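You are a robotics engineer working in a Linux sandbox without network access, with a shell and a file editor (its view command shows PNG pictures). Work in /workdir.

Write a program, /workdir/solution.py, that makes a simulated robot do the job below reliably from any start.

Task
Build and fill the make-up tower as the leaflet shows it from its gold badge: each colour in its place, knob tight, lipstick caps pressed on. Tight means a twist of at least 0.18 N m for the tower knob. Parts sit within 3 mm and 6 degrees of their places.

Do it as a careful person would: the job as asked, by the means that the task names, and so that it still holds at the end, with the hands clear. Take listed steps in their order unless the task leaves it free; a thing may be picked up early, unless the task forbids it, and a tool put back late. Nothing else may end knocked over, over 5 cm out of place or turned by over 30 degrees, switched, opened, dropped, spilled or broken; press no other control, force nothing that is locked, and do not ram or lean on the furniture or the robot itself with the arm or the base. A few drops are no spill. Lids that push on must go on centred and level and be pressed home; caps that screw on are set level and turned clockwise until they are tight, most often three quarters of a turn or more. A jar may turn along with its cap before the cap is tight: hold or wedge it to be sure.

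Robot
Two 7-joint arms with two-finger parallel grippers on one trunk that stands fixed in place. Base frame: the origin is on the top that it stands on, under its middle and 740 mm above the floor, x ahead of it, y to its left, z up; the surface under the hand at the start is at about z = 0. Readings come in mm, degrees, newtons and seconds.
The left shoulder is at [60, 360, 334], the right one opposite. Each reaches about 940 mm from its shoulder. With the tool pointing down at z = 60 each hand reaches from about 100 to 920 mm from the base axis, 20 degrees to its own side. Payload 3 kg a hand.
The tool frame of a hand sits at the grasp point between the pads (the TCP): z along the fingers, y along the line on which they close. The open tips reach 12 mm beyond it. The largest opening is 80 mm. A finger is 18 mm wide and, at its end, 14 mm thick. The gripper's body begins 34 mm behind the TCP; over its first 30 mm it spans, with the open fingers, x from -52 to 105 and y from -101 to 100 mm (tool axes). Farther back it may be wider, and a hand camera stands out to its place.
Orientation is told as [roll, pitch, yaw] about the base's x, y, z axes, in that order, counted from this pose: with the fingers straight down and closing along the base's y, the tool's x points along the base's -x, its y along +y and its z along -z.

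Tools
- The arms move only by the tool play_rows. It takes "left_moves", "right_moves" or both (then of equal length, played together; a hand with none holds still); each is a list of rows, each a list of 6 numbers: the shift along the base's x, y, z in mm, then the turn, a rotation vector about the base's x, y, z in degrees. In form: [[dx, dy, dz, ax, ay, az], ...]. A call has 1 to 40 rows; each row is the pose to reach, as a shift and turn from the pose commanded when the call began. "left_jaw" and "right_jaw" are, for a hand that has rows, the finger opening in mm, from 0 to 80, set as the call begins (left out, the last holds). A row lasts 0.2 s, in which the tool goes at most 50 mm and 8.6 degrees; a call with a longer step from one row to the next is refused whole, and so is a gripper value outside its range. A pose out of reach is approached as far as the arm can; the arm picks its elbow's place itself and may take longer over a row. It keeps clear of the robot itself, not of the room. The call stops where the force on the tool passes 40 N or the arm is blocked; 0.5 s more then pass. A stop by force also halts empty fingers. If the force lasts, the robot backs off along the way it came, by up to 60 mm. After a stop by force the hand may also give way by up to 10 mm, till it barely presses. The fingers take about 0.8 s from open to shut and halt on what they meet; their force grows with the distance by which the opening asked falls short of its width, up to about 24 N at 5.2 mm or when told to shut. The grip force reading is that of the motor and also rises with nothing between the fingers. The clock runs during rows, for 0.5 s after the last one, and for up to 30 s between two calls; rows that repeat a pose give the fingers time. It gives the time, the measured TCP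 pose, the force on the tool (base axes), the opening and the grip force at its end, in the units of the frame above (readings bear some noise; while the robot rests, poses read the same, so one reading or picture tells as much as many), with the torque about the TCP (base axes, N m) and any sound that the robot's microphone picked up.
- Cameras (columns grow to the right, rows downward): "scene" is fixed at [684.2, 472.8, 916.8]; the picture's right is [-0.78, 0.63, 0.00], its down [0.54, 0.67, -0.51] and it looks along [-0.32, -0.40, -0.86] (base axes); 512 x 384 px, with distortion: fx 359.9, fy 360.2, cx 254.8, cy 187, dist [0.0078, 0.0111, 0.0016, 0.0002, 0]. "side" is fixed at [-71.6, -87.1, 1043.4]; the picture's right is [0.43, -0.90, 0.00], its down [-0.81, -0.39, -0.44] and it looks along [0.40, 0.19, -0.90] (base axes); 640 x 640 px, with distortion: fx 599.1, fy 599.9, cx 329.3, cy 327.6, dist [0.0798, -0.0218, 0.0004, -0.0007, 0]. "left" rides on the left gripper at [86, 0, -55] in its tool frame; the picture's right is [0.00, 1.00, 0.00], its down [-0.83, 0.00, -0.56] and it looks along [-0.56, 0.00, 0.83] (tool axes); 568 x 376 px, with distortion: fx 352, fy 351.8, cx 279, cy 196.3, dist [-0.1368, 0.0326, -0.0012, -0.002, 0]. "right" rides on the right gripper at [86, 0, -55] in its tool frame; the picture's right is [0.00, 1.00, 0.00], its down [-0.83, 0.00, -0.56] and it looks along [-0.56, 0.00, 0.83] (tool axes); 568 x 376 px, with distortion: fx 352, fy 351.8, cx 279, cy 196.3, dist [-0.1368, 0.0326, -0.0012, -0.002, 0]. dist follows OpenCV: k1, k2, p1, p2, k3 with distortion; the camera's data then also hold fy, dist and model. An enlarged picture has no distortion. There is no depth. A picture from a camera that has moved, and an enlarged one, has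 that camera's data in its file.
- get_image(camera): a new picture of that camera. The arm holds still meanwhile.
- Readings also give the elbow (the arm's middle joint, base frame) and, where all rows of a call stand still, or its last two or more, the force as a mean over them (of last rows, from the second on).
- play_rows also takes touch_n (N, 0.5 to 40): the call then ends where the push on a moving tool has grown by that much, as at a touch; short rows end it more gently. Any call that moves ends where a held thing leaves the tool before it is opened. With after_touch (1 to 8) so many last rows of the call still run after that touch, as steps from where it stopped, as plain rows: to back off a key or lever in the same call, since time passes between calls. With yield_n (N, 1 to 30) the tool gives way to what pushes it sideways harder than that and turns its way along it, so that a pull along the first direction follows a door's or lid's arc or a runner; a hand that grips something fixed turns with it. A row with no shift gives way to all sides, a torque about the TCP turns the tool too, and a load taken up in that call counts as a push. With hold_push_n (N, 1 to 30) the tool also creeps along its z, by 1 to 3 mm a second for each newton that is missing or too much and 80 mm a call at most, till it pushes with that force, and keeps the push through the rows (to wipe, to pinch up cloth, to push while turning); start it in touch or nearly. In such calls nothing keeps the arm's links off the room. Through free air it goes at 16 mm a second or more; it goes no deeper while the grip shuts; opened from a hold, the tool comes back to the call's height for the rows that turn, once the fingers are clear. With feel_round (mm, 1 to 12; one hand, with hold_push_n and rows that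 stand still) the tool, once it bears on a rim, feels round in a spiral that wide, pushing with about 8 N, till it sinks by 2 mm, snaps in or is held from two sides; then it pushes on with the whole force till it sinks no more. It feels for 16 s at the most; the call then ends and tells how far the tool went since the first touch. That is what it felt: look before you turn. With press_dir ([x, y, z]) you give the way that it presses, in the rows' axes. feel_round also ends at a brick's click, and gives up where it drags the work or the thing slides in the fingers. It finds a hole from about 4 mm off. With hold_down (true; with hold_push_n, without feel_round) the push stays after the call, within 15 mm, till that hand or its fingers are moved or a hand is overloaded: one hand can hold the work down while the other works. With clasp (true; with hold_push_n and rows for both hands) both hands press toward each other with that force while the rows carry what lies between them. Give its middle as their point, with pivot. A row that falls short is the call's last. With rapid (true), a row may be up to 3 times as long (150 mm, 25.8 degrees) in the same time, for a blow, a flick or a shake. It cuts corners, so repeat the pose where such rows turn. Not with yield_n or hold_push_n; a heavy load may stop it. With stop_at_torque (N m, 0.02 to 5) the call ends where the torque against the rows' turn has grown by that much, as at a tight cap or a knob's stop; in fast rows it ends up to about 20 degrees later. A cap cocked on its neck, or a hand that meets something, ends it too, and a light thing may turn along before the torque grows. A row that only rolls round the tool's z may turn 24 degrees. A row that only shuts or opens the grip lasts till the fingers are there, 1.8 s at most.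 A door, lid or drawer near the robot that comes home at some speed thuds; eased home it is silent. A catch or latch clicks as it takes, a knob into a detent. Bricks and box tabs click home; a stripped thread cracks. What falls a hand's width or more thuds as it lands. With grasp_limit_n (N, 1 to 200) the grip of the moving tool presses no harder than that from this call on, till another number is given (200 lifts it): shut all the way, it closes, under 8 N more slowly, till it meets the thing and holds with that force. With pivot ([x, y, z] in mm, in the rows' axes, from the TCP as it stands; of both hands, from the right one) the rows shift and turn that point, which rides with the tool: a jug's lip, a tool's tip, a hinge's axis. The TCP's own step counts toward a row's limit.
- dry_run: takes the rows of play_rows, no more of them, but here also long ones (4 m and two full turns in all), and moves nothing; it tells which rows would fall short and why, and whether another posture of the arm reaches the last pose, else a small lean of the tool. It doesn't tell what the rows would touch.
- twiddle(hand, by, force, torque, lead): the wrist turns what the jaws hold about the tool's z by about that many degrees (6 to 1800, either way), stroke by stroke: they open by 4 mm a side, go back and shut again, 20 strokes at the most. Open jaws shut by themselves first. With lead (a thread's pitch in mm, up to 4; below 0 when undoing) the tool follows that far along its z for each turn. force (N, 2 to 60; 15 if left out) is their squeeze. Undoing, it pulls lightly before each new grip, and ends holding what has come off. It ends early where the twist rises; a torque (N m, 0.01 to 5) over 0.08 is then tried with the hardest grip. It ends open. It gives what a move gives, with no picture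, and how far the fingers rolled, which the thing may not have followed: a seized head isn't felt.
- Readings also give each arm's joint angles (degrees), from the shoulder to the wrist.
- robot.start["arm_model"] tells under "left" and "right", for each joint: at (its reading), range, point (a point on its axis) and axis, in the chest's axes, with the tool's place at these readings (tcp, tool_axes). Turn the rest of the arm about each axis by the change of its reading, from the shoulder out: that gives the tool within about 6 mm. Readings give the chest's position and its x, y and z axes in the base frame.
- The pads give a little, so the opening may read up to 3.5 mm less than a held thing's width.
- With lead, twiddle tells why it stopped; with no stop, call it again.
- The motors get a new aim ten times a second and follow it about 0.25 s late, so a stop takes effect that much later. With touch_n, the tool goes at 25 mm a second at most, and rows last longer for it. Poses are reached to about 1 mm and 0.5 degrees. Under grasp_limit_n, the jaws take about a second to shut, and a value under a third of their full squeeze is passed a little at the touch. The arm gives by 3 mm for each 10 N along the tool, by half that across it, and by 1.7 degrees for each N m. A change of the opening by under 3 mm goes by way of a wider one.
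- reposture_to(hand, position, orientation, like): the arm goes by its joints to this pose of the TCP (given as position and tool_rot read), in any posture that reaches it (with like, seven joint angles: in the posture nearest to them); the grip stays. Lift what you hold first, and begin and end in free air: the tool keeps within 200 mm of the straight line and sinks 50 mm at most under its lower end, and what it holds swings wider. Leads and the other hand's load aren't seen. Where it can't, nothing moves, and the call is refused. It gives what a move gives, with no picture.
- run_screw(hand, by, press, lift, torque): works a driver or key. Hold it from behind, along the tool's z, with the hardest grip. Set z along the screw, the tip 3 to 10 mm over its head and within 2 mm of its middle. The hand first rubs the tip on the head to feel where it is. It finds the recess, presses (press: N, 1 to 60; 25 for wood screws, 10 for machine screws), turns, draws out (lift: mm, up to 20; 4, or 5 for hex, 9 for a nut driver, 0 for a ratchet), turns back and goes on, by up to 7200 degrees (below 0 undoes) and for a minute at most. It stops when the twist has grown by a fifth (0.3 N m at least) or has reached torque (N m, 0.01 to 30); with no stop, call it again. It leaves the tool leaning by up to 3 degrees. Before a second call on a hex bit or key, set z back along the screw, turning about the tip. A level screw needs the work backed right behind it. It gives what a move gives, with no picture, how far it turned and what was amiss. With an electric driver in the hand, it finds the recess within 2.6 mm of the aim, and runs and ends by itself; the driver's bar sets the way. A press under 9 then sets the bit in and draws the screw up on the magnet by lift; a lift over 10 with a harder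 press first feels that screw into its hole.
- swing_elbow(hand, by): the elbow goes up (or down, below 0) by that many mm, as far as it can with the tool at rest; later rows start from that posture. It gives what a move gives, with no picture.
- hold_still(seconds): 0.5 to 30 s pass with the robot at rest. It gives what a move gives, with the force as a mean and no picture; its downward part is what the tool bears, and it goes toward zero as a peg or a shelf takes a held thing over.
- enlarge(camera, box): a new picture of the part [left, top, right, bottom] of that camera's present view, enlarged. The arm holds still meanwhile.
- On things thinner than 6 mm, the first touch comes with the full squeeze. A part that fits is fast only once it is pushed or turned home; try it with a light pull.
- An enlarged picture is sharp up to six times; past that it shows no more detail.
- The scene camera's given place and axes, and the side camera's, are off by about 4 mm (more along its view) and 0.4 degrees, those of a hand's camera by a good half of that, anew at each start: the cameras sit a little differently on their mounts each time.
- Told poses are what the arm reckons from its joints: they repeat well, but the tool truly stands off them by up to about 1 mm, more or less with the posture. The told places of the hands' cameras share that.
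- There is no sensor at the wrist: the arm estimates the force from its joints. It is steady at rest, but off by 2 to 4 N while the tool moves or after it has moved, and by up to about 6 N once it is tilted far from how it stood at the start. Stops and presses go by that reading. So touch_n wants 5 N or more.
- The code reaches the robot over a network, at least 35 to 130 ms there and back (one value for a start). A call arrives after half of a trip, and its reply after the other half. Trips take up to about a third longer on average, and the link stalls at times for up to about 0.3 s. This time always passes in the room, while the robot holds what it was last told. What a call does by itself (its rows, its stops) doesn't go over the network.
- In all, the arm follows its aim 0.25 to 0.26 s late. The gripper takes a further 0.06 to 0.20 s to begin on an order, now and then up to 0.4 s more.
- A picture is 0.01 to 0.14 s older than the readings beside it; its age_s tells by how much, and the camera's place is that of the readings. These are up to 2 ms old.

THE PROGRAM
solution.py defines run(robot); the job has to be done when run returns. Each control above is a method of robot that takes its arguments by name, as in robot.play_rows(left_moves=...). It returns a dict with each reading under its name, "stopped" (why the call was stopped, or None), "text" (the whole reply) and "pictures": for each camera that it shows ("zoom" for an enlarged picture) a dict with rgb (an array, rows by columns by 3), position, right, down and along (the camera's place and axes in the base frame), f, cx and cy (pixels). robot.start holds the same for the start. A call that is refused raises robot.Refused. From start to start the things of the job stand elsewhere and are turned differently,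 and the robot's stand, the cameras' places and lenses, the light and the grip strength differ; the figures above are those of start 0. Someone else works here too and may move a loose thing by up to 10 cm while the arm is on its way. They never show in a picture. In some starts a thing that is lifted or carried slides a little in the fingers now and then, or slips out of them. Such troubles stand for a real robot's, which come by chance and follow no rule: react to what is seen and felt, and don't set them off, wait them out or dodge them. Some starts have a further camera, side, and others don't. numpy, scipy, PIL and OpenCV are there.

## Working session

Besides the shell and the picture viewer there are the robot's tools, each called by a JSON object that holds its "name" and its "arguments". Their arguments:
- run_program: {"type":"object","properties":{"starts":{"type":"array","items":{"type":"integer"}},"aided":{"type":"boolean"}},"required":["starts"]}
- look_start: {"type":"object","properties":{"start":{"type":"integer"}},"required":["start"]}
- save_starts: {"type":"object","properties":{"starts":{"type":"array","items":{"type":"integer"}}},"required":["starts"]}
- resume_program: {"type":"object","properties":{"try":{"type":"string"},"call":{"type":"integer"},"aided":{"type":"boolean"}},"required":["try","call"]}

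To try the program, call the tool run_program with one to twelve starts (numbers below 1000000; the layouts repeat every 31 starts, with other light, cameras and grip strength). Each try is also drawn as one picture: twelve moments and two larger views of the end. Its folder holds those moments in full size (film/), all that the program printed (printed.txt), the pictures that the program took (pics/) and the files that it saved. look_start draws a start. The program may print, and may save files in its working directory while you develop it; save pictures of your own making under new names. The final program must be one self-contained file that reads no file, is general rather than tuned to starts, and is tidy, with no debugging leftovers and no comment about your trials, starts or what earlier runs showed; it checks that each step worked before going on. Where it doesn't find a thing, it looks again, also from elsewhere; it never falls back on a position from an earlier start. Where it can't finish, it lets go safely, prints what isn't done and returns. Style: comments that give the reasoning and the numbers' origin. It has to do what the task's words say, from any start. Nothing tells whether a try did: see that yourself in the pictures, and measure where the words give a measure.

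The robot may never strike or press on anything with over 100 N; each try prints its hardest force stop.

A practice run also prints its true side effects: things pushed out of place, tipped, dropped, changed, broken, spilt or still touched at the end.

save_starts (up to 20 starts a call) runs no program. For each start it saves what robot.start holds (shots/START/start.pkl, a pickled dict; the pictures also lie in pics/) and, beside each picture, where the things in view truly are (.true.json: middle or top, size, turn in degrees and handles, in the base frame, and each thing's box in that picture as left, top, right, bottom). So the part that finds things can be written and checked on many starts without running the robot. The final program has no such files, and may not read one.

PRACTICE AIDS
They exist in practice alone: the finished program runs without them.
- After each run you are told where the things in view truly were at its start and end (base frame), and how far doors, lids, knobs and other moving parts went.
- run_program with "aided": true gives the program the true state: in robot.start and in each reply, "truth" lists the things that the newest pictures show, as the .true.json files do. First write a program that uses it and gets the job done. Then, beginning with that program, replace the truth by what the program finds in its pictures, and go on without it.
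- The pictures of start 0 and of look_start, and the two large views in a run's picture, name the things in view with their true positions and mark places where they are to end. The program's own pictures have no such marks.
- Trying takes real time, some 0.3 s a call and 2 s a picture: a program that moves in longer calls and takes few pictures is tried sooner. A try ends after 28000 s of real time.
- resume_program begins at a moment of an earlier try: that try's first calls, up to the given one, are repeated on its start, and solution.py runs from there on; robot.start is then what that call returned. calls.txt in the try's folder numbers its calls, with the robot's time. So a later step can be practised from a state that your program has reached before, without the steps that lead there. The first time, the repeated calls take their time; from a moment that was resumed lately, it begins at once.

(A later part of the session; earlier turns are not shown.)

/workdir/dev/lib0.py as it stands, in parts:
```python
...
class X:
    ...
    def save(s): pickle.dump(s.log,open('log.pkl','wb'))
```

{"name": "run_program", "arguments": {"starts": [200,201,202,203,204,205,206,207,208,209,210,211], "aided": false}}

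```text
start 200: the program ran to its end; ended at 1009 s after 599 calls; force stops 0; side effects: none; picture: runs/039_start200/film.png
truly, at the start (base frame, mm): make-up tower base middle [396.0, 17.0, 45.0], turned -175.0 degrees; divider fin middle [269.0, 212.0, 32.0], turned -79.0 degrees; blue night cream pot middle [153.0, 94.0, 17.0], turned -7.0 degrees; red lipstick middle [179.0, -265.0, 32.0], turned 84.0 degrees; divider fin middle [303.0, 218.0, 32.0], turned -79.0 degrees; green clay mask pot middle [195.0, 370.0, 17.0], turned -104.0 degrees; pink lipstick middle [501.0, -133.0, 32.0], turned -2.0 degrees; divider fin middle [336.0, 225.0, 32.0], turned -79.0 degrees; yellow lip butter pot middle [124.0, 189.0, 17.0], turned -80.0 degrees; purple lipstick middle [466.0, -189.0, 32.0], turned -60.0 degrees; divider fin middle [369.0, 232.0, 32.0], turned -79.0 degrees; black eye gel pot middle [430.0, 338.0, 17.0], turned -75.0 degrees; orange lipstick middle [388.0, -175.0, 32.0], turned -11.0 degrees; lipstick tray middle [567.0, 239.0, 11.0], turned 37.0 degrees; gold lipstick cap middle [286.0, -108.0, 19.0], turned 58.0 degrees; gold lipstick cap middle [438.0, -268.0, 19.0], turned -133.0 degrees
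truly, at the end (base frame, mm): make-up tower base middle [396.0, 18.0, 45.0], turned -174.0 degrees; divider fin middle [391.0, 66.0, 42.0], turned -84.0 degrees; blue night cream pot middle [429.0, 59.0, 31.0], turned 27.0 degrees; red lipstick middle [391.0, 58.0, 108.0], turned 88.0 degrees; divider fin middle [348.0, 12.0, 42.0], turned -175.0 degrees; green clay mask pot middle [363.0, -24.0, 31.0], turned 127.0 degrees; pink lipstick middle [399.0, -22.0, 108.0], turned -40.0 degrees; divider fin middle [401.0, -31.0, 42.0], turned -83.0 degrees; yellow lip butter pot middle [437.0, -16.0, 31.0], turned -74.0 degrees; purple lipstick middle [355.0, 14.0, 108.0], turned -54.0 degrees; divider fin middle [443.0, 23.0, 42.0], turned -174.0 degrees; black eye gel pot middle [355.0, 50.0, 31.0], turned 95.0 degrees; orange lipstick middle [435.0, 23.0, 108.0], turned -5.0 degrees; lipstick tray middle [396.0, 18.0, 81.0], turned 6.0 degrees; gold lipstick cap middle [399.0, -22.0, 129.0], turned 33.0 degrees; gold lipstick cap middle [391.0, 58.0, 129.0], turned -130.0 degrees
The tower is built and filled.

start 201: the program ran to its end; ended at 1017 s after 399 calls; force stops 0; side effects: none; picture: runs/039_start201/film.png
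truly, at the start (base frame, mm): make-up tower base middle [300.0, 150.0, 45.0], turned -90.0 degrees; divider fin middle [212.0, 378.0, 32.0], turned -88.0 degrees; blue night cream pot middle [479.0, 450.0, 17.0], turned 12.0 degrees; red lipstick middle [347.0, -130.0, 32.0], turned 158.0 degrees; divider fin middle [246.0, 380.0, 32.0], turned -88.0 degrees; green clay mask pot middle [230.0, 281.0, 17.0], turned -21.0 degrees; pink lipstick middle [343.0, -68.0, 32.0], turned 119.0 degrees; divider fin middle [280.0, 381.0, 32.0], turned -88.0 degrees; yellow lip butter pot middle [482.0, 136.0, 17.0], turned -24.0 degrees; purple lipstick middle [150.0, 162.0, 32.0], turned -48.0 degrees; divider fin middle [314.0, 382.0, 32.0], turned -88.0 degrees; black eye gel pot middle [410.0, 428.0, 17.0], turned -154.0 degrees; orange lipstick middle [140.0, -235.0, 32.0], turned 115.0 degrees; lipstick tray middle [478.0, 264.0, 11.0], turned -15.0 degrees; gold lipstick cap middle [481.0, 8.0, 19.0], turned -65.0 degrees; gold lipstick cap middle [127.0, 103.0, 19.0], turned 139.0 degrees
truly, at the end (base frame, mm): make-up tower base middle [300.0, 150.0, 45.0], turned -90.0 degrees; divider fin middle [347.0, 150.0, 42.0], turned 1.0 degrees; blue night cream pot middle [479.0, 450.0, 17.0], turned 12.0 degrees; red lipstick middle [347.0, -130.0, 32.0], turned 158.0 degrees; divider fin middle [300.0, 102.0, 42.0], turned 90.0 degrees; green clay mask pot middle [230.0, 281.0, 17.0], turned -21.0 degrees; pink lipstick middle [343.0, -68.0, 32.0], turned 119.0 degrees; divider fin middle [337.0, 117.0, 46.0], turned -116.0 degrees; yellow lip butter pot middle [482.0, 136.0, 17.0], turned -24.0 degrees; purple lipstick middle [150.0, 162.0, 32.0], turned -48.0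 degrees; divider fin middle [252.0, 149.0, 42.0], turned -180.0 degrees; black eye gel pot middle [410.0, 428.0, 17.0], turned -154.0 degrees; orange lipstick middle [140.0, -235.0, 32.0], turned 115.0 degrees; lipstick tray middle [478.0, 264.0, 11.0], turned -15.0 degrees; gold lipstick cap middle [481.0, 8.0, 19.0], turned -65.0 degrees; gold lipstick cap middle [127.0, 103.0, 19.0], turned 139.0 degrees
Stopped: the fin can't be gripped. Not done: fin, black pot, yellow pot, green pot, blue pot, tray, knob, purple lipstick, pink lipstick, orange lipstick, red lipstick, cap, cap, cap, cap

start 202: the program ran to its end; ended at 1051 s after 646 calls; force stops 0; side effects: none; picture: runs/039_start202/film.png
truly, at the start (base frame, mm): make-up tower base middle [375.0, -5.0, 45.0], turned -89.0 degrees; divider fin middle [203.0, 246.0, 32.0], turned -124.0 degrees; blue night cream pot middle [155.0, -2.0, 17.0], turned -144.0 degrees; red lipstick middle [385.0, -292.0, 32.0], turned -66.0 degrees; divider fin middle [232.0, 228.0, 32.0], turned -124.0 degrees; green clay mask pot middle [183.0, 113.0, 17.0], turned 83.0 degrees; pink lipstick middle [213.0, -64.0, 32.0], turned 8.0 degrees; divider fin middle [260.0, 209.0, 32.0], turned -124.0 degrees; yellow lip butter pot middle [535.0, -14.0, 17.0], turned -70.0 degrees; purple lipstick middle [101.0, -102.0, 32.0], turned 177.0 degrees; divider fin middle [288.0, 190.0, 32.0], turned -124.0 degrees; black eye gel pot middle [432.0, 176.0, 17.0], turned 71.0 degrees; orange lipstick middle [334.0, -276.0, 32.0], turned 169.0 degrees; lipstick tray middle [516.0, 293.0, 11.0], turned 30.0 degrees; gold lipstick cap middle [427.0, -250.0, 19.0], turned 109.0 degrees; gold lipstick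 cap middle [488.0, -202.0, 19.0], turned 14.0 degrees
truly, at the end (base frame, mm): make-up tower base middle [376.0, -5.0, 45.0], turned -89.0 degrees; divider fin middle [375.0, 44.0, 42.0], turned 91.0 degrees; blue night cream pot middle [337.0, 32.0, 31.0], turned -69.0 degrees; red lipstick middle [335.0, -5.0, 108.0], turned -64.0 degrees; divider fin middle [423.0, -4.0, 42.0], turned -179.0 degrees; green clay mask pot middle [414.0, -42.0, 31.0], turned 24.0 degrees; pink lipstick middle [415.0, -4.0, 108.0], turned 9.0 degrees; divider fin middle [377.0, -52.0, 42.0], turned -89.0 degrees; yellow lip butter pot middle [413.0, 34.0, 31.0], turned -22.0 degrees; purple lipstick middle [376.0, -44.0, 108.0], turned 133.0 degrees; divider fin middle [328.0, -6.0, 42.0], turned -179.0 degrees; black eye gel pot middle [339.0, -43.0, 31.0], turned -49.0 degrees; orange lipstick middle [375.0, 35.0, 108.0], turned 5.0 degrees; lipstick tray middle [376.0, -5.0, 81.0], turned 1.0 degrees; gold lipstick cap middle [375.0, 35.0, 129.0], turned 109.0 degrees; gold lipstick cap middle [376.0, -44.0, 129.0], turned 15.0 degrees
The tower is built and filled.

start 203: the program ran to its end; ended at 981 s after 596 calls; force stops 0; side effects: none; picture: runs/039_start203/film.png
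truly, at the start (base frame, mm): make-up tower base middle [202.0, -91.0, 45.0], turned 155.0 degrees; divider fin middle [197.0, 123.0, 32.0], turned -115.0 degrees; blue night cream pot middle [328.0, 214.0, 17.0], turned 121.0 degrees; red lipstick middle [483.0, -251.0, 32.0], turned 44.0 degrees; divider fin middle [227.0, 108.0, 32.0], turned -115.0 degrees; green clay mask pot middle [103.0, 126.0, 17.0], turned -39.0 degrees; pink lipstick middle [349.0, -400.0, 32.0], turned -53.0 degrees; divider fin middle [258.0, 94.0, 32.0], turned -115.0 degrees; yellow lip butter pot middle [408.0, 174.0, 17.0], turned -129.0 degrees; purple lipstick middle [154.0, -472.0, 32.0], turned 54.0 degrees; divider fin middle [289.0, 80.0, 32.0], turned -115.0 degrees; black eye gel pot middle [288.0, 288.0, 17.0], turned -38.0 degrees; orange lipstick middle [439.0, -184.0, 32.0], turned -118.0 degrees; lipstick tray middle [467.0, 42.0, 11.0], turned -53.0 degrees; gold lipstick cap middle [349.0, -195.0, 19.0], turned -44.0 degrees; gold lipstick cap middle [430.0, -239.0, 19.0], turned 70.0 degrees
truly, at the end (base frame, mm): make-up tower base middle [334.0, -62.0, 45.0], turned 155.0 degrees; divider fin middle [291.0, -41.0, 42.0], turned 155.0 degrees; blue night cream pot middle [384.0, -43.0, 31.0], turned 140.0 degrees; red lipstick middle [350.0, -25.0, 108.0], turned 64.0 degrees; divider fin middle [354.0, -19.0, 42.0], turned -115.0 degrees; green clay mask pot middle [285.0, -79.0, 31.0], turned 176.0 degrees; pink lipstick middle [316.0, -98.0, 108.0], turned -32.0 degrees; divider fin middle [378.0, -81.0, 42.0], turned -25.0 degrees; yellow lip butter pot middle [352.0, -111.0, 31.0], turned -169.0 degrees; purple lipstick middle [297.0, -45.0, 108.0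], turned 119.0 degrees; divider fin middle [314.0, -105.0, 42.0], turned -114.0 degrees; black eye gel pot middle [316.0, -12.0, 31.0], turned 116.0 degrees; orange lipstick middle [371.0, -79.0, 108.0], turned 172.0 degrees; lipstick tray middle [334.0, -61.0, 81.0], turned -115.0 degrees; gold lipstick cap middle [297.0, -45.0, 129.0], turned -159.0 degrees; gold lipstick cap middle [316.0, -98.0, 129.0], turned 74.0 degrees
The tower is built and filled.

start 204: the program ran to its end; ended at 2335 s after 1086 calls; force stops 0; side effects: none; picture: runs/039_start204/film.png
truly, at the start (base frame, mm): make-up tower base middle [383.0, -11.0, 45.0], turned -92.0 degrees; divider fin middle [313.0, 233.0, 32.0], turned -93.0 degrees; blue night cream pot middle [181.0, 53.0, 17.0], turned 52.0 degrees; red lipstick middle [456.0, -332.0, 32.0], turned -4.0 degrees; divider fin middle [347.0, 232.0, 32.0], turned -93.0 degrees; green clay mask pot middle [71.0, 103.0, 17.0], turned 35.0 degrees; pink lipstick middle [198.0, -160.0, 32.0], turned 120.0 degrees; divider fin middle [381.0, 230.0, 32.0], turned -93.0 degrees; yellow lip butter pot middle [457.0, 136.0, 17.0], turned 144.0 degrees; purple lipstick middle [403.0, -189.0, 32.0], turned 86.0 degrees; divider fin middle [415.0, 228.0, 32.0], turned -93.0 degrees; black eye gel pot middle [342.0, 318.0, 17.0], turned -159.0 degrees; orange lipstick middle [435.0, -235.0, 32.0], turned 42.0 degrees; lipstick tray middle [585.0, 245.0, 11.0], turned 34.0 degrees; gold lipstick cap middle [188.0, -74.0, 19.0], turned 75.0 degrees; gold lipstick cap middle [391.0, -284.0, 19.0], turned 134.0 degrees
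truly, at the end (base frame, mm): make-up tower base middle [383.0, -11.0, 45.0], turned -92.0 degrees; divider fin middle [382.0, -58.0, 42.0], turned -93.0 degrees; blue night cream pot middle [347.0, 28.0, 31.0], turned 125.0 degrees; red lipstick middle [456.0, -332.0, 32.0], turned -4.0 degrees; divider fin middle [385.0, 37.0, 42.0], turned -92.0 degrees; green clay mask pot middle [420.0, -50.0, 31.0], turned -14.0 degrees; pink lipstick middle [198.0, -160.0, 32.0], turned 120.0 degrees; divider fin middle [431.0, -12.0, 42.0], turned 179.0 degrees; yellow lip butter pot middle [423.0, 26.0, 31.0], turned 157.0 degrees; purple lipstick middle [403.0, -189.0, 32.0], turned 86.0 degrees; divider fin middle [336.0, -9.0, 42.0], turned 178.0 degrees; black eye gel pot middle [345.0, -47.0, 31.0], turned 60.0 degrees; orange lipstick middle [435.0, -235.0, 32.0], turned 42.0 degrees; lipstick tray middle [383.0, -11.0, 81.0], turned -2.0 degrees; gold lipstick cap middle [188.0, -74.0, 19.0], turned 75.0 degrees; gold lipstick cap middle [391.0, -284.0, 19.0], turned 134.0 degrees
Stopped: the knob can't be gripped. Not done: knob, purple lipstick, pink lipstick, orange lipstick, red lipstick, cap, cap, cap, cap

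start 205: the program ran to its end; ended at 1069 s after 636 calls; force stops 0; side effects: none; picture: runs/039_start205/film.png
truly, at the start (base frame, mm): make-up tower base middle [350.0, 100.0, 45.0], turned -90.0 degrees; divider fin middle [192.0, 296.0, 32.0], turned -104.0 degrees; blue night cream pot middle [144.0, 457.0, 17.0], turned -66.0 degrees; red lipstick middle [363.0, -201.0, 32.0], turned -88.0 degrees; divider fin middle [225.0, 287.0, 32.0], turned -104.0 degrees; green clay mask pot middle [231.0, 415.0, 17.0], turned 63.0 degrees; pink lipstick middle [145.0, -108.0, 32.0], turned -133.0 degrees; divider fin middle [258.0, 279.0, 32.0], turned -104.0 degrees; yellow lip butter pot middle [356.0, 567.0, 17.0], turned -71.0 degrees; purple lipstick middle [468.0, 11.0, 32.0], turned -173.0 degrees; divider fin middle [291.0, 270.0, 32.0], turned -104.0 degrees; black eye gel pot middle [353.0, 241.0, 17.0], turned -42.0 degrees; orange lipstick middle [535.0, -160.0, 32.0], turned -116.0 degrees; lipstick tray middle [399.0, 382.0, 11.0], turned -94.0 degrees; gold lipstick cap middle [503.0, 164.0, 19.0], turned 139.0 degrees; gold lipstick cap middle [224.0, -306.0, 19.0], turned -175.0 degrees
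truly, at the end (base frame, mm): make-up tower base middle [350.0, 100.0, 45.0], turned 180.0 degrees; divider fin middle [349.0, 53.0, 42.0], turned -90.0 degrees; blue night cream pot middle [388.0, 138.0, 31.0], turned -68.0 degrees; red lipstick middle [351.0, 140.0, 108.0], turned -134.0 degrees; divider fin middle [398.0, 100.0, 42.0], turned -1.0 degrees; green clay mask pot middle [312.0, 62.0, 31.0], turned -107.0 degrees; pink lipstick middle [349.0, 60.0, 108.0], turned -88.0 degrees; divider fin middle [302.0, 101.0, 42.0], turned 180.0 degrees; yellow lip butter pot middle [388.0, 63.0, 31.0], turned -146.0 degrees; purple lipstick middle [309.0, 101.0, 108.0], turned -174.0 degrees; divider fin middle [350.0, 150.0, 42.0], turned 90.0 degrees; black eye gel pot middle [313.0, 138.0, 31.0], turned 78.0 degrees; orange lipstick middle [390.0, 101.0, 108.0], turned -117.0 degrees; lipstick tray middle [350.0, 100.0, 81.0], turned -90.0 degrees; gold lipstick cap middle [349.0, 60.0, 129.0], turned 138.0 degrees; gold lipstick cap middle [351.0, 140.0, 129.0], turned 123.0 degrees
The tower is built and filled.

start 206: the program ran to its end; ended at 1178 s after 747 calls; force stops 0; side effects: none; picture: runs/039_start206/film.png
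truly, at the start (base frame, mm): make-up tower base middle [311.0, 67.0, 45.0], turned -87.0 degrees; divider fin middle [255.0, 221.0, 32.0], turned -89.0 degrees; blue night cream pot middle [240.0, 324.0, 17.0], turned 116.0 degrees; red lipstick middle [268.0, -183.0, 32.0], turned 5.0 degrees; divider fin middle [289.0, 222.0, 32.0], turned -89.0 degrees; green clay mask pot middle [325.0, 325.0, 17.0], turned -158.0 degrees; pink lipstick middle [290.0, -55.0, 32.0], turned 112.0 degrees; divider fin middle [323.0, 222.0, 32.0], turned -89.0 degrees; yellow lip butter pot middle [114.0, 180.0, 17.0], turned 82.0 degrees; purple lipstick middle [380.0, -118.0, 32.0], turned -145.0 degrees; divider fin middle [357.0, 223.0, 32.0], turned -89.0 degrees; black eye gel pot middle [185.0, 482.0, 17.0], turned 148.0 degrees; orange lipstick middle [102.0, -128.0, 32.0], turned 10.0 degrees; lipstick tray middle [493.0, 386.0, 11.0], turned 119.0 degrees; gold lipstick cap middle [429.0, 235.0, 19.0], turned 151.0 degrees; gold lipstick cap middle [426.0, -232.0, 19.0], turned -74.0 degrees
truly, at the end (base frame, mm): make-up tower base middle [309.0, 66.0, 45.0], turned -90.0 degrees; divider fin middle [309.0, 19.0, 42.0], turned -90.0 degrees; blue night cream pot middle [272.0, 103.0, 31.0], turned -64.0 degrees; red lipstick middle [270.0, 65.0, 108.0], turned 4.0 degrees; divider fin middle [262.0, 65.0, 42.0], turned -180.0 degrees; green clay mask pot middle [346.0, 29.0, 31.0], turned -159.0 degrees; pink lipstick middle [350.0, 67.0, 108.0], turned 7.0 degrees; divider fin middle [358.0, 66.0, 42.0], turned -179.0 degrees; yellow lip butter pot middle [346.0, 103.0, 31.0], turned 172.0 degrees; purple lipstick middle [310.0, 26.0, 108.0], turned 171.0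 degrees; divider fin middle [309.0, 116.0, 42.0], turned -90.0 degrees; black eye gel pot middle [272.0, 28.0, 31.0], turned -2.0 degrees; orange lipstick middle [308.0, 106.0, 108.0], turned -5.0 degrees; lipstick tray middle [310.0, 66.0, 81.0], turned 1.0 degrees; gold lipstick cap middle [308.0, 106.0, 129.0], turned 151.0 degrees; gold lipstick cap middle [350.0, 67.0, 129.0], turned -75.0 degrees
The tower is built and filled.

start 207: the program ran to its end; ended at 891 s after 540 calls; force stops 0; side effects: none; picture: runs/039_start207/film.png
truly, at the start (base frame, mm): make-up tower base middle [352.0, -81.0, 45.0], turned -90.0 degrees; divider fin middle [278.0, 90.0, 32.0], turned -95.0 degrees; blue night cream pot middle [155.0, 33.0, 17.0], turned 170.0 degrees; red lipstick middle [375.0, -430.0, 32.0], turned -126.0 degrees; divider fin middle [312.0, 87.0, 32.0], turned -95.0 degrees; green clay mask pot middle [432.0, 352.0, 17.0], turned 146.0 degrees; pink lipstick middle [373.0, -200.0, 32.0], turned 22.0 degrees; divider fin middle [346.0, 83.0, 32.0], turned -95.0 degrees; yellow lip butter pot middle [208.0, 258.0, 17.0], turned -179.0 degrees; purple lipstick middle [523.0, -372.0, 32.0], turned -14.0 degrees; divider fin middle [379.0, 80.0, 32.0], turned -95.0 degrees; black eye gel pot middle [133.0, 169.0, 17.0], turned -96.0 degrees; orange lipstick middle [433.0, -227.0, 32.0], turned -12.0 degrees; lipstick tray middle [490.0, 166.0, 11.0], turned 62.0 degrees; gold lipstick cap middle [214.0, -89.0, 19.0], turned 175.0 degrees; gold lipstick cap middle [348.0, -252.0, 19.0], turned -95.0 degrees
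truly, at the end (base frame, mm): make-up tower base middle [353.0, -80.0, 45.0], turned -90.0 degrees; divider fin middle [353.0, -32.0, 42.0], turned -90.0 degrees; blue night cream pot middle [316.0, -43.0, 31.0], turned -116.0 degrees; red lipstick middle [313.0, -80.0, 108.0], turned -125.0 degrees; divider fin middle [402.0, -79.0, 42.0], turned -180.0 degrees; green clay mask pot middle [391.0, -117.0, 31.0], turned 102.0 degrees; pink lipstick middle [394.0, -80.0, 108.0], turned -113.0 degrees; divider fin middle [354.0, -129.0, 42.0], turned -90.0 degrees; yellow lip butter pot middle [390.0, -42.0, 31.0], turned -119.0 degrees; purple lipstick middle [353.0, -120.0, 108.0], turned -59.0 degrees; divider fin middle [306.0, -81.0, 42.0], turned 1.0 degrees; black eye gel pot middle [317.0, -118.0, 31.0], turned -171.0 degrees; orange lipstick middle [354.0, -39.0, 108.0], turned -57.0 degrees; lipstick tray middle [354.0, -80.0, 81.0], turned 90.0 degrees; gold lipstick cap middle [353.0, -120.0, 129.0], turned -170.0 degrees; gold lipstick cap middle [394.0, -80.0, 129.0], turned -126.0 degrees
The tower is built and filled.

start 208: the program ran to its end; ended at 816 s after 533 calls; force stops 0; side effects: none; picture: runs/039_start208/film.png
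truly, at the start (base frame, mm): make-up tower base middle [387.0, -9.0, 45.0], turned -167.0 degrees; divider fin middle [295.0, 189.0, 32.0], turned -85.0 degrees; blue night cream pot middle [458.0, 425.0, 17.0], turned 99.0 degrees; red lipstick middle [409.0, -289.0, 32.0], turned 73.0 degrees; divider fin middle [329.0, 192.0, 32.0], turned -85.0 degrees; green clay mask pot middle [375.0, 311.0, 17.0], turned 148.0 degrees; pink lipstick middle [214.0, -42.0, 32.0], turned -1.0 degrees; divider fin middle [363.0, 195.0, 32.0], turned -85.0 degrees; yellow lip butter pot middle [509.0, 157.0, 17.0], turned 1.0 degrees; purple lipstick middle [383.0, -226.0, 32.0], turned 128.0 degrees; divider fin middle [397.0, 197.0, 32.0], turned -85.0 degrees; black eye gel pot middle [162.0, 448.0, 17.0], turned -68.0 degrees; orange lipstick middle [542.0, -15.0, 32.0], turned 112.0 degrees; lipstick tray middle [522.0, 321.0, 11.0], turned 4.0 degrees; gold lipstick cap middle [152.0, 71.0, 19.0], turned 122.0 degrees; gold lipstick cap middle [359.0, -453.0, 19.0], turned -171.0 degrees
truly, at the end (base frame, mm): make-up tower base middle [387.0, -9.0, 45.0], turned -165.0 degrees; divider fin middle [433.0, 3.0, 42.0], turned -165.0 degrees; blue night cream pot middle [414.0, 37.0, 31.0], turned 158.0 degrees; red lipstick middle [376.0, 30.0, 108.0], turned 42.0 degrees; divider fin middle [399.0, -56.0, 42.0], turned -74.0 degrees; green clay mask pot middle [359.0, -55.0, 31.0], turned 42.0 degrees; pink lipstick middle [397.0, -48.0, 108.0], turned -32.0 degrees; divider fin middle [374.0, 37.0, 42.0], turned -75.0 degrees; yellow lip butter pot middle [433.0, -37.0, 31.0], turned -14.0 degrees; purple lipstick middle [348.0, -19.0, 108.0], turned 142.0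 degrees; divider fin middle [341.0, -22.0, 42.0], turned -165.0 degrees; black eye gel pot middle [341.0, 18.0, 31.0], turned 37.0 degrees; orange lipstick middle [425.0, 1.0, 108.0], turned 66.0 degrees; lipstick tray middle [387.0, -9.0, 81.0], turned 15.0 degrees; gold lipstick cap middle [348.0, -19.0, 129.0], turned 122.0 degrees; gold lipstick cap middle [376.0, 30.0, 129.0], turned -157.0 degrees
The tower is built and filled.

start 209: the program ran to its end; ended at 1034 s after 606 calls; force stops 0; side effects: none; picture: runs/039_start209/film.png
truly, at the start (base frame, mm): make-up tower base middle [364.0, 205.0, 45.0], turned 63.0 degrees; divider fin middle [290.0, 438.0, 32.0], turned -115.0 degrees; blue night cream pot middle [122.0, 483.0, 17.0], turned 131.0 degrees; red lipstick middle [76.0, -19.0, 32.0], turned 87.0 degrees; divider fin middle [321.0, 424.0, 32.0], turned -115.0 degrees; green clay mask pot middle [222.0, 387.0, 17.0], turned -77.0 degrees; pink lipstick middle [193.0, 285.0, 32.0], turned 175.0 degrees; divider fin middle [352.0, 410.0, 32.0], turned -115.0 degrees; yellow lip butter pot middle [376.0, 569.0, 17.0], turned 112.0 degrees; purple lipstick middle [153.0, 265.0, 32.0], turned 7.0 degrees; divider fin middle [383.0, 395.0, 32.0], turned -115.0 degrees; black eye gel pot middle [344.0, 640.0, 17.0], turned 177.0 degrees; orange lipstick middle [513.0, 57.0, 32.0], turned -4.0 degrees; lipstick tray middle [570.0, 459.0, 11.0], turned 146.0 degrees; gold lipstick cap middle [423.0, 34.0, 19.0], turned -6.0 degrees; gold lipstick cap middle [110.0, -88.0, 19.0], turned 51.0 degrees
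truly, at the end (base frame, mm): make-up tower base middle [365.0, 144.0, 45.0], turned 107.0 degrees; divider fin middle [379.0, 98.0, 42.0], turned 106.0 degrees; blue night cream pot middle [412.0, 118.0, 31.0], turned 41.0 degrees; red lipstick middle [404.0, 156.0, 108.0], turned 134.0 degrees; divider fin middle [320.0, 130.0, 42.0], turned -163.0 degrees; green clay mask pot middle [318.0, 169.0, 31.0], turned 89.0 degrees; pink lipstick middle [326.0, 132.0, 108.0], turned 86.0 degrees; divider fin middle [351.0, 190.0, 42.0], turned -74.0 degrees; yellow lip butter pot middle [339.0, 97.0, 31.0], turned -36.0 degrees; purple lipstick middle [353.0, 182.0, 108.0], turned 83.0 degrees; divider fin middle [411.0, 158.0, 42.0], turned -162.0 degrees; black eye gel pot middle [390.0, 190.0, 31.0], turned -166.0 degrees; orange lipstick middle [376.0, 106.0, 108.0], turned -32.0 degrees; lipstick tray middle [365.0, 144.0, 81.0], turned -163.0 degrees; gold lipstick cap middle [326.0, 132.0, 129.0], turned -95.0 degrees; gold lipstick cap middle [404.0, 156.0, 129.0], turned 38.0 degrees
The tower is built and filled.

start 210: the program ran to its end; ended at 1283 s after 749 calls; force stops 0; side effects: none; picture: runs/039_start210/film.png
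truly, at the start (base frame, mm): make-up tower base middle [293.0, 97.0, 45.0], turned 146.0 degrees; divider fin middle [172.0, 306.0, 32.0], turned -109.0 degrees; blue night cream pot middle [514.0, 150.0, 17.0], turned -41.0 degrees; red lipstick middle [326.0, -85.0, 32.0], turned 50.0 degrees; divider fin middle [204.0, 295.0, 32.0], turned -109.0 degrees; green clay mask pot middle [226.0, 388.0, 17.0], turned 139.0 degrees; pink lipstick middle [401.0, -64.0, 32.0], turned 113.0 degrees; divider fin middle [236.0, 284.0, 32.0], turned -109.0 degrees; yellow lip butter pot middle [416.0, 426.0, 17.0], turned 105.0 degrees; purple lipstick middle [448.0, -135.0, 32.0], turned -136.0 degrees; divider fin middle [268.0, 273.0, 32.0], turned -109.0 degrees; black eye gel pot middle [513.0, 402.0, 17.0], turned 26.0 degrees; orange lipstick middle [138.0, -173.0, 32.0], turned -155.0 degrees; lipstick tray middle [491.0, 291.0, 11.0], turned -89.0 degrees; gold lipstick cap middle [270.0, -298.0, 19.0], turned 74.0 degrees; gold lipstick cap middle [482.0, -202.0, 19.0], turned 44.0 degrees
truly, at the end (base frame, mm): make-up tower base middle [374.0, 57.0, 45.0], turned -34.0 degrees; divider fin middle [335.0, 83.0, 42.0], turned 146.0 degrees; blue night cream pot middle [322.0, 47.0, 31.0], turned -15.0 degrees; red lipstick middle [352.0, 24.0, 108.0], turned 32.0 degrees; divider fin middle [400.0, 96.0, 42.0], turned -124.0 degrees; green clay mask pot middle [426.0, 68.0, 31.0], turned 179.0 degrees; pink lipstick middle [396.0, 92.0, 108.0], turned 49.0 degrees; divider fin middle [414.0, 30.0, 42.0], turned 145.0 degrees; yellow lip butter pot middle [364.0, 110.0, 31.0], turned -30.0 degrees; purple lipstick middle [407.0, 36.0, 108.0], turned -140.0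 degrees; divider fin middle [348.0, 17.0, 42.0], turned 56.0 degrees; black eye gel pot middle [384.0, 6.0, 31.0], turned -38.0 degrees; orange lipstick middle [340.0, 81.0, 108.0], turned 141.0 degrees; lipstick tray middle [374.0, 58.0, 81.0], turned -124.0 degrees; gold lipstick cap middle [352.0, 24.0, 129.0], turned 25.0 degrees; gold lipstick cap middle [407.0, 36.0, 129.0], turned 40.0 degrees
The tower is built and filled.

start 211: the program ran to its end; ended at 1001 s after 613 calls; force stops 0; side effects: none; picture: runs/039_start211/film.png
truly, at the start (base frame, mm): make-up tower base middle [255.0, 99.0, 45.0], turned -148.0 degrees; divider fin middle [233.0, 305.0, 32.0], turned -84.0 degrees; blue night cream pot middle [36.0, 181.0, 17.0], turned -68.0 degrees; red lipstick middle [484.0, -20.0, 32.0], turned 52.0 degrees; divider fin middle [267.0, 309.0, 32.0], turned -84.0 degrees; green clay mask pot middle [466.0, 431.0, 17.0], turned 127.0 degrees; pink lipstick middle [519.0, -155.0, 32.0], turned -16.0 degrees; divider fin middle [301.0, 313.0, 32.0], turned -84.0 degrees; yellow lip butter pot middle [338.0, 512.0, 17.0], turned 57.0 degrees; purple lipstick middle [163.0, -103.0, 32.0], turned -123.0 degrees; divider fin middle [335.0, 316.0, 32.0], turned -84.0 degrees; black eye gel pot middle [242.0, 429.0, 17.0], turned 172.0 degrees; orange lipstick middle [477.0, 59.0, 32.0], turned 25.0 degrees; lipstick tray middle [504.0, 252.0, 11.0], turned 87.0 degrees; gold lipstick cap middle [103.0, -116.0, 19.0], turned 157.0 degrees; gold lipstick cap middle [137.0, -225.0, 19.0], turned -34.0 degrees
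truly, at the end (base frame, mm): make-up tower base middle [254.0, 100.0, 45.0], turned -149.0 degrees; divider fin middle [295.0, 125.0, 42.0], turned 31.0 degrees; blue night cream pot middle [267.0, 151.0, 31.0], turned 37.0 degrees; red lipstick middle [234.0, 134.0, 108.0], turned 38.0 degrees; divider fin middle [279.0, 59.0, 42.0], turned -58.0 degrees; green clay mask pot middle [242.0, 48.0, 31.0], turned 23.0 degrees; pink lipstick middle [275.0, 66.0, 108.0], turned -31.0 degrees; divider fin middle [230.0, 140.0, 42.0], turned -58.0 degrees; yellow lip butter pot middle [306.0, 87.0, 31.0], turned 13.0 degrees; purple lipstick middle [220.0, 79.0, 108.0], turned -116.0 degrees; divider fin middle [214.0, 75.0, 42.0], turned 31.0 degrees; black eye gel pot middle [203.0, 111.0, 31.0], turned 37.0 degrees; orange lipstick middle [289.0, 121.0, 108.0], turned 56.0 degrees; lipstick tray middle [255.0, 100.0, 81.0], turned 121.0 degrees; gold lipstick cap middle [289.0, 121.0, 129.0], turned 127.0 degrees; gold lipstick cap middle [234.0, 134.0, 129.0], turned -154.0 degrees
The tower is built and filled.
```

```bash
cd /workdir; ls runs/039_start204 runs/039_start204/film; ls runs/039_start204/pics | grep png | tr '\n' ' '; echo; ls runs/039_start201/pics | grep png | tr '\n' ' '
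```

```text
runs/039_start204:
calls.txt
film
film.png
pics
printed.txt
solution.py

runs/039_start204/film:
00_0s.png
01_81s.png
02_130s.png
03_205s.png
04_328s.png
05_528s.png
06_760s.png
07_1042s.png
08_1317s.png
09_1622s.png
10_1902s.png
11_2335s.png
000_left.png 000_right.png 000_scene.png 000_side.png 005_left.png 008_left.png 012_left.png 015_left.png 020_right.png 024_right.png 027_right.png 030_right.png 034_right.png 038_right.png 043_right.png 045_right.png 053_right.png 055_right.png 061_right.png 066_right.png 069_right.png 076_right.png 078_right.png 084_right.png 089_right.png 091_right.png 098_right.png 1001_right.png 1005_left.png 1009_right.png 1013_left.png 1016_left.png 1019_left.png 101_right.png 1022_left.png 1025_left.png 1029_right.png 1032_right.png 1035_right.png 1038_right.png 1041_right.png 1048_left.png 1052_right.png 1056_left.png 1060_right.png 1064_right.png 1068_left.png 1072_right.png 1076_left.png 1079_left.png 107_right.png 1082_left.png 1085_left.png 1088_left.png 1092_right.png 1095_right.png 1098_right.png 1101_right.png 1104_right.png 1108_right.png 1111_right.png 1115_right.png 1121_left.png 1124_left.png 1127_left.png 112_right.png 1130_left.png 1133_left.png 1137_right.png 1140_right.png 1143_right.png 1146_right.png 1149_right.png 114_right.png 121_right.png 123_right.png 129_right.png 135_left.png 137_left.png 141_left.png 145_left.png 148_left.png 153_right.png 159_left.png 164_left.png 166_left.png 173_left.png 175_left.png 181_left.png 190_right.png 192_right.png 199_right.png 201_right.png 206_right.png 214_right.png 216_right.png 222_right.png 225_right.png 230_right.png 238_right.png 240_right.png 246_right.png 248_right.png 254_right.png 262_left.png 264_left.png 271_left.png 273_left.png 278_left.png 283_left.png 285_left.png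 293_left.png 298_right.png 301_right.png 306_left.png 311_right.png 318_left.png 322_right.png 326_left.png 331_right.png 335_right.png 341_left.png 345_right.png 352_left.png 356_right.png 360_left.png 365_right.png 369_right.png 374_left.png 379_right.png 386_left.png 390_right.png 394_left.png 398_right.png 403_right.png 408_left.png 412_right.png 416_left.png 420_left.png 423_left.png 426_left.png 429_left.png 433_right.png 436_right.png 439_right.png 442_right.png 445_right.png 449_right.png 453_right.png 457_right.png 460_right.png 464_right.png 468_right.png 471_right.png 474_right.png 480_right.png 483_right.png 486_right.png 490_right.png 496_left.png 501_right.png 504_right.png 507_right.png 511_right.png 516_left.png 519_left.png 522_left.png 525_left.png 528_left.png 533_right.png 536_right.png 539_right.png 542_right.png 545_right.png 549_left.png 552_left.png 555_left.png 558_left.png 561_left.png 565_right.png 568_right.png 571_right.png 574_right.png 577_right.png 581_right.png 584_right.png 588_right.png 592_right.png 595_right.png 598_right.png 603_left.png 608_right.png 611_right.png 616_left.png 620_right.png 623_right.png 627_right.png 633_left.png 637_left.png 640_left.png 643_left.png 646_left.png 650_right.png 653_right.png 656_right.png 659_right.png 662_right.png 666_left.png 670_right.png 674_left.png 677_left.png 680_left.png 683_left.png 687_left.png 691_right.png 694_right.png 697_right.png 700_right.png 703_right.png 706_right.png 709_right.png 713_right.png 718_right.png 721_right.png 724_right.png 729_left.png 733_right.png 736_right.png 739_right.png 743_right.png 748_left.png 752_left.png 755_left.png 758_left.png 761_left.png 765_right.png 768_right.png 771_right.png 774_right.png 777_right.png 781_left.png 785_right.png 789_left.png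 792_left.png 795_left.png 798_left.png 801_left.png 805_right.png 808_right.png 811_right.png 815_right.png 818_right.png 824_left.png 828_right.png 832_left.png 836_right.png 841_right.png 846_left.png 850_right.png 854_left.png 857_left.png 860_left.png 863_left.png 866_left.png 870_right.png 873_right.png 876_right.png 879_right.png 882_right.png 885_right.png 888_right.png 893_right.png 899_left.png 902_left.png 905_left.png 908_left.png 911_left.png 915_right.png 918_right.png 921_right.png 924_right.png 927_right.png 930_right.png 933_right.png 938_right.png 942_right.png 945_right.png 948_right.png 953_left.png 957_right.png 960_right.png 963_right.png 967_right.png 972_left.png 975_left.png 978_left.png 981_left.png 985_left.png 989_right.png 992_right.png 995_right.png 998_right.png 
000_left.png 000_right.png 000_scene.png 000_side.png 005_left.png 008_left.png 012_left.png 015_left.png 021_right.png 025_right.png 028_right.png 031_right.png 035_right.png 039_right.png 043_right.png 048_right.png 056_left.png 058_left.png 066_left.png 068_left.png 074_left.png 087_right.png 089_right.png 099_left.png 103_left.png 106_left.png 119_left.png 121_left.png 129_left.png 131_left.png 137_left.png 139_left.png 146_left.png 148_left.png 154_left.png 156_left.png 161_left.png 163_left.png 183_right.png 187_left.png 191_left.png 196_right.png 202_left.png 206_left.png 220_left.png 222_left.png 228_left.png 230_left.png 239_left.png 241_left.png 249_left.png 251_left.png 256_left.png 264_left.png 266_left.png 272_left.png 275_left.png 284_right.png 286_right.png 293_right.png 295_right.png 300_right.png 305_right.png 307_right.png 324_right.png 326_right.png 337_right.png 340_right.png 344_left.png 349_right.png 352_right.png 355_right.png 360_right.png 363_right.png 366_right.png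 370_right.png 373_right.png 376_right.png 380_right.png 383_right.png 386_right.png 390_right.png 393_right.png 396_right.png 400_right.png 403_right.png 406_right.png 410_right.png 413_right.png 416_right.png 420_right.png 423_right.png 426_right.png 429_right.png 432_right.png 436_right.png 439_right.png 442_right.png 445_right.png 
```

View /workdir/runs/039_start204/film.png

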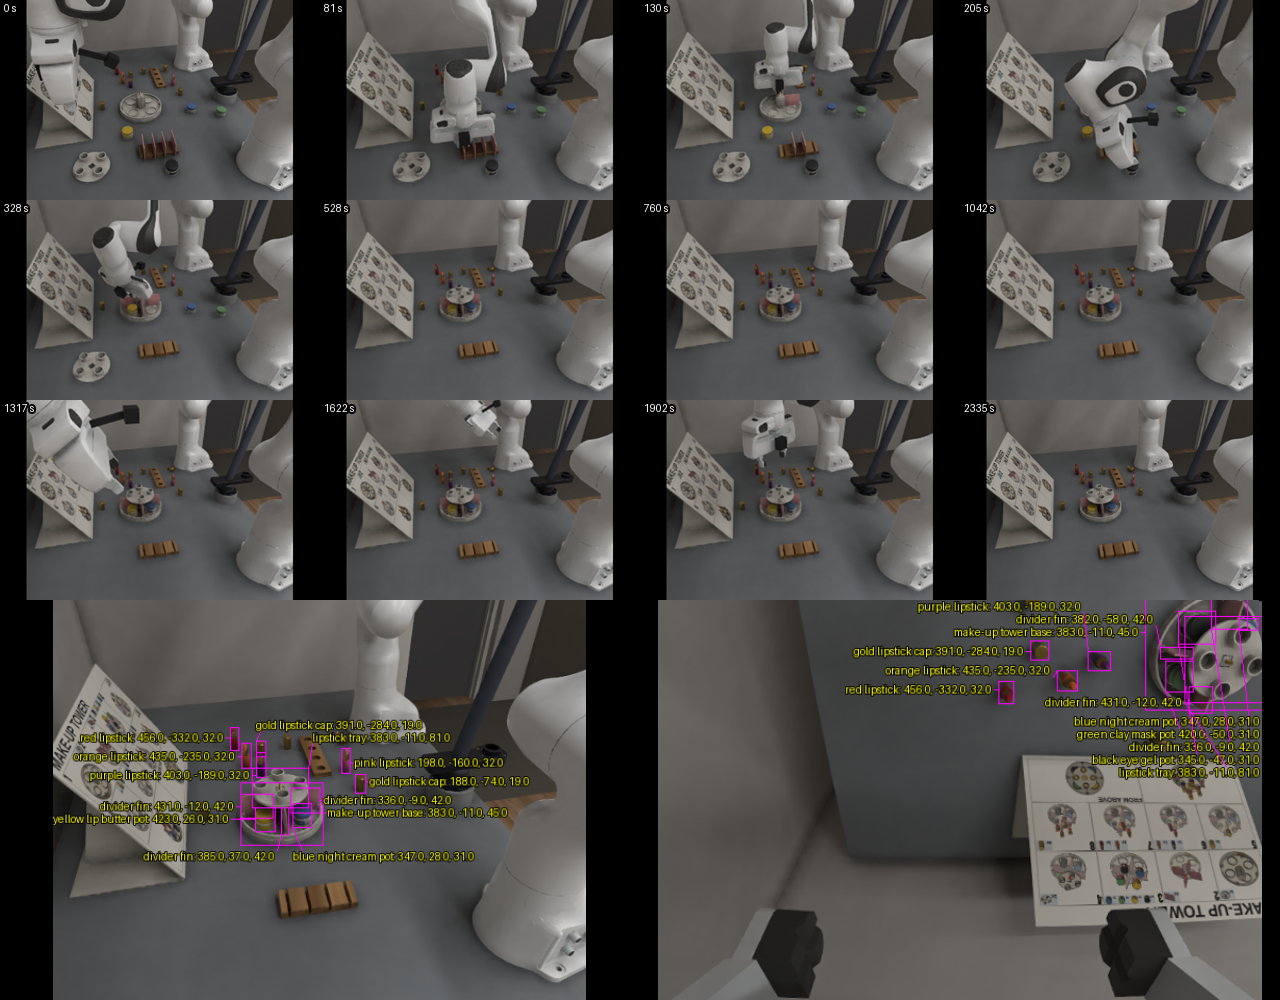

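View /workdir/runs/039_start201/film.png

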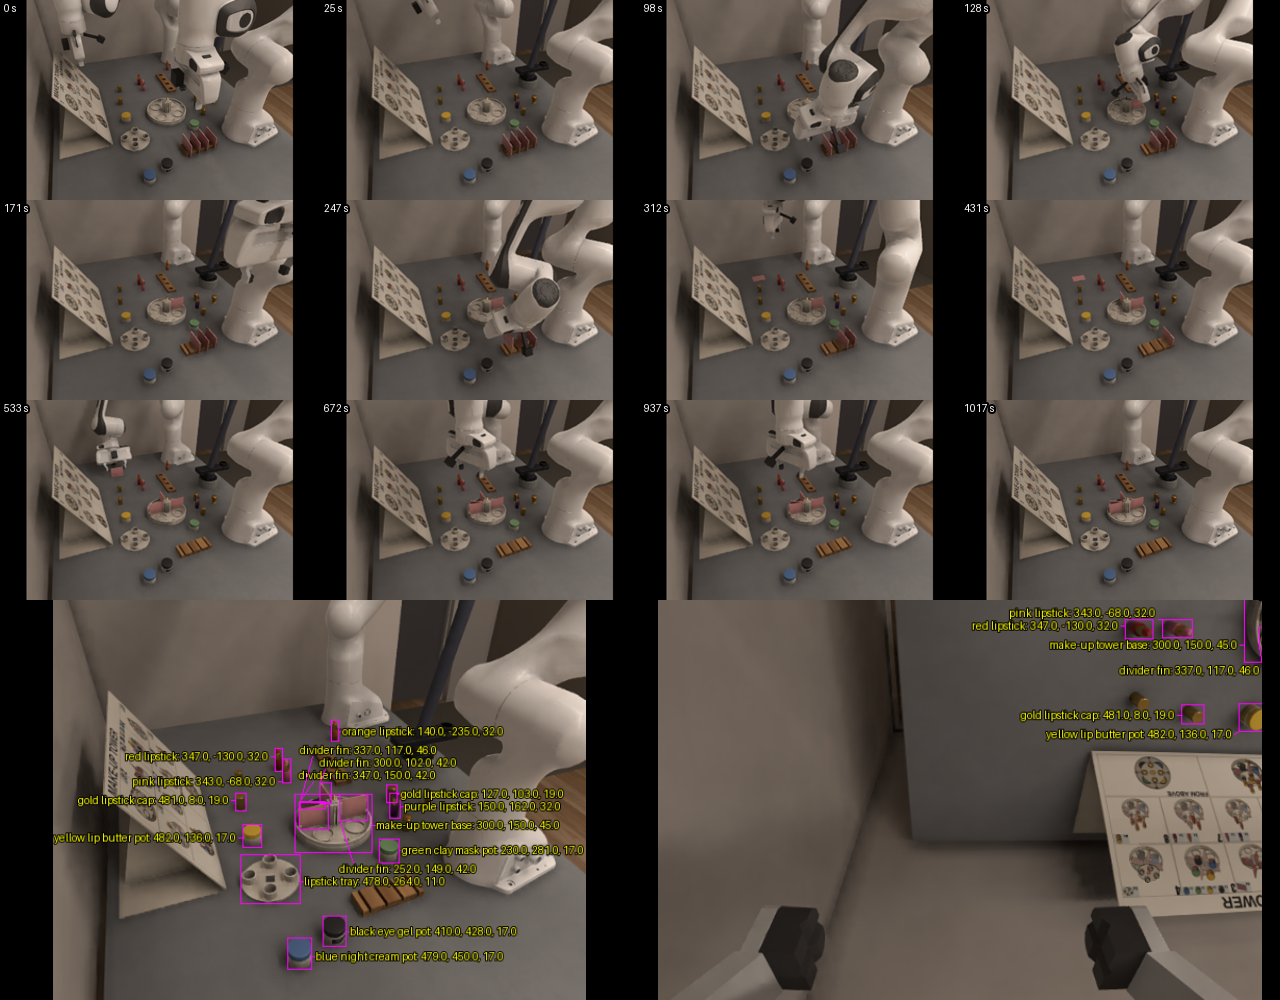

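```bash
cd /workdir; cat > /tmp/mm.py <<'E'
import sys,glob
from PIL import Image,ImageDraw
d=sys.argv[1]; ns=sys.argv[3:]; W,H=568,376
im=Image.new('RGB',(W*3,H*((len(ns)+2)//3)))
for i,n in enumerate(ns):
    p=Image.open(glob.glob(f'/workdir/runs/{d}/pics/{n}_*.png')[0]).point(lambda v:255*(v/255)**.75); ImageDraw.Draw(p).text((4,4),n,fill=(255,255,0))
    im.paste(p,((i%3)*W,(i//3)*H))
im.save(sys.argv[2])
E
python3 /tmp/mm.py 039_start204 /tmp/m204.png 283 285 293 298 301 306 311 433 436 449 453 457; python3 /tmp/mm.py 039_start201 /tmp/m201.png 284 286 293 295 300 305 307 324 326 337 340 344; sed -n 275,300p runs/039_start204/calls.txt | tr '\n' ';'; echo; sed -n 275,345p runs/039_start201/calls.txt | tr '\n' ';'
```

```text
275 492.9 s dry_run;276 498.2 s play_rows;277 498.4 s dry_run;278 528.5 s dry_run;279 532.9 s play_rows;280 533.0 s get_image;281 537.5 s play_rows;282 537.7 s dry_run;283 543.0 s play_rows;284 543.1 s get_image;285 548.8 s play_rows;286 548.9 s dry_run;287 553.8 s play_rows;288 553.9 s get_image;289 558.8 s play_rows;290 559.0 s dry_run;291 564.2 s play_rows;292 564.4 s get_image;293 569.6 s play_rows;294 569.9 s dry_run;295 575.6 s play_rows;296 575.8 s get_image;297 582.2 s play_rows;298 585.8 s reposture_to;299 585.9 s dry_run;300 590.5 s play_rows;
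275 524.4 s play_rows;276 526.2 s play_rows;277 527.2 s play_rows;278 530.2 s play_rows;279 531.6 s play_rows;280 532.6 s play_rows;281 534.5 s play_rows;282 536.1 s play_rows;283 536.4 s dry_run;284 536.6 s dry_run;285 541.1 s play_rows;286 541.2 s get_image;287 542.8 s play_rows;288 542.9 s get_image;289 545.8 s play_rows;290 546.8 s play_rows;291 548.5 s play_rows;292 548.6 s dry_run;293 554.1 s play_rows;294 558.8 s play_rows;295 560.8 s reposture_to;296 560.9 s dry_run;297 565.9 s play_rows;298 566.1 s get_image;299 566.2 s dry_run;300 569.9 s play_rows;301 570.0 s get_image;302 575.2 s play_rows;303 575.4 s dry_run;304 580.6 s play_rows;305 580.8 s get_image;306 586.3 s play_rows;307 586.5 s dry_run;308 590.7 s play_rows;309 590.8 s get_image;310 591.0 s dry_run;311 594.6 s play_rows;312 594.7 s get_image;313 594.9 s dry_run;314 598.3 s play_rows;315 598.4 s get_image;316 628.5 s dry_run;317 633.6 s play_rows;318 635.0 s play_rows;319 635.1 s get_image;320 635.3 s dry_run;321 638.7 s play_rows;322 638.9 s get_image;323 639.0 s dry_run;324 641.9 s play_rows;325 642.0 s get_image;326 672.1 s dry_run;327 677.3 s play_rows;328 677.5 s get_image;329 677.6 s dry_run;330 681.1 s play_rows;331 681.2 s get_image;332 681.4 s dry_run;333 684.0 s play_rows;334 684.1 s get_image;335 714.2 s dry_run;336 719.5 s play_rows;337 719.6 s get_image;338 719.8 s dry_run;339 723.2 s play_rows;340 723.3 s get_image;341 723.5 s dry_run;342 726.3 s play_rows;343 726.5 s get_image;344 756.6 s dry_run;345 761.6 s play_rows;
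```

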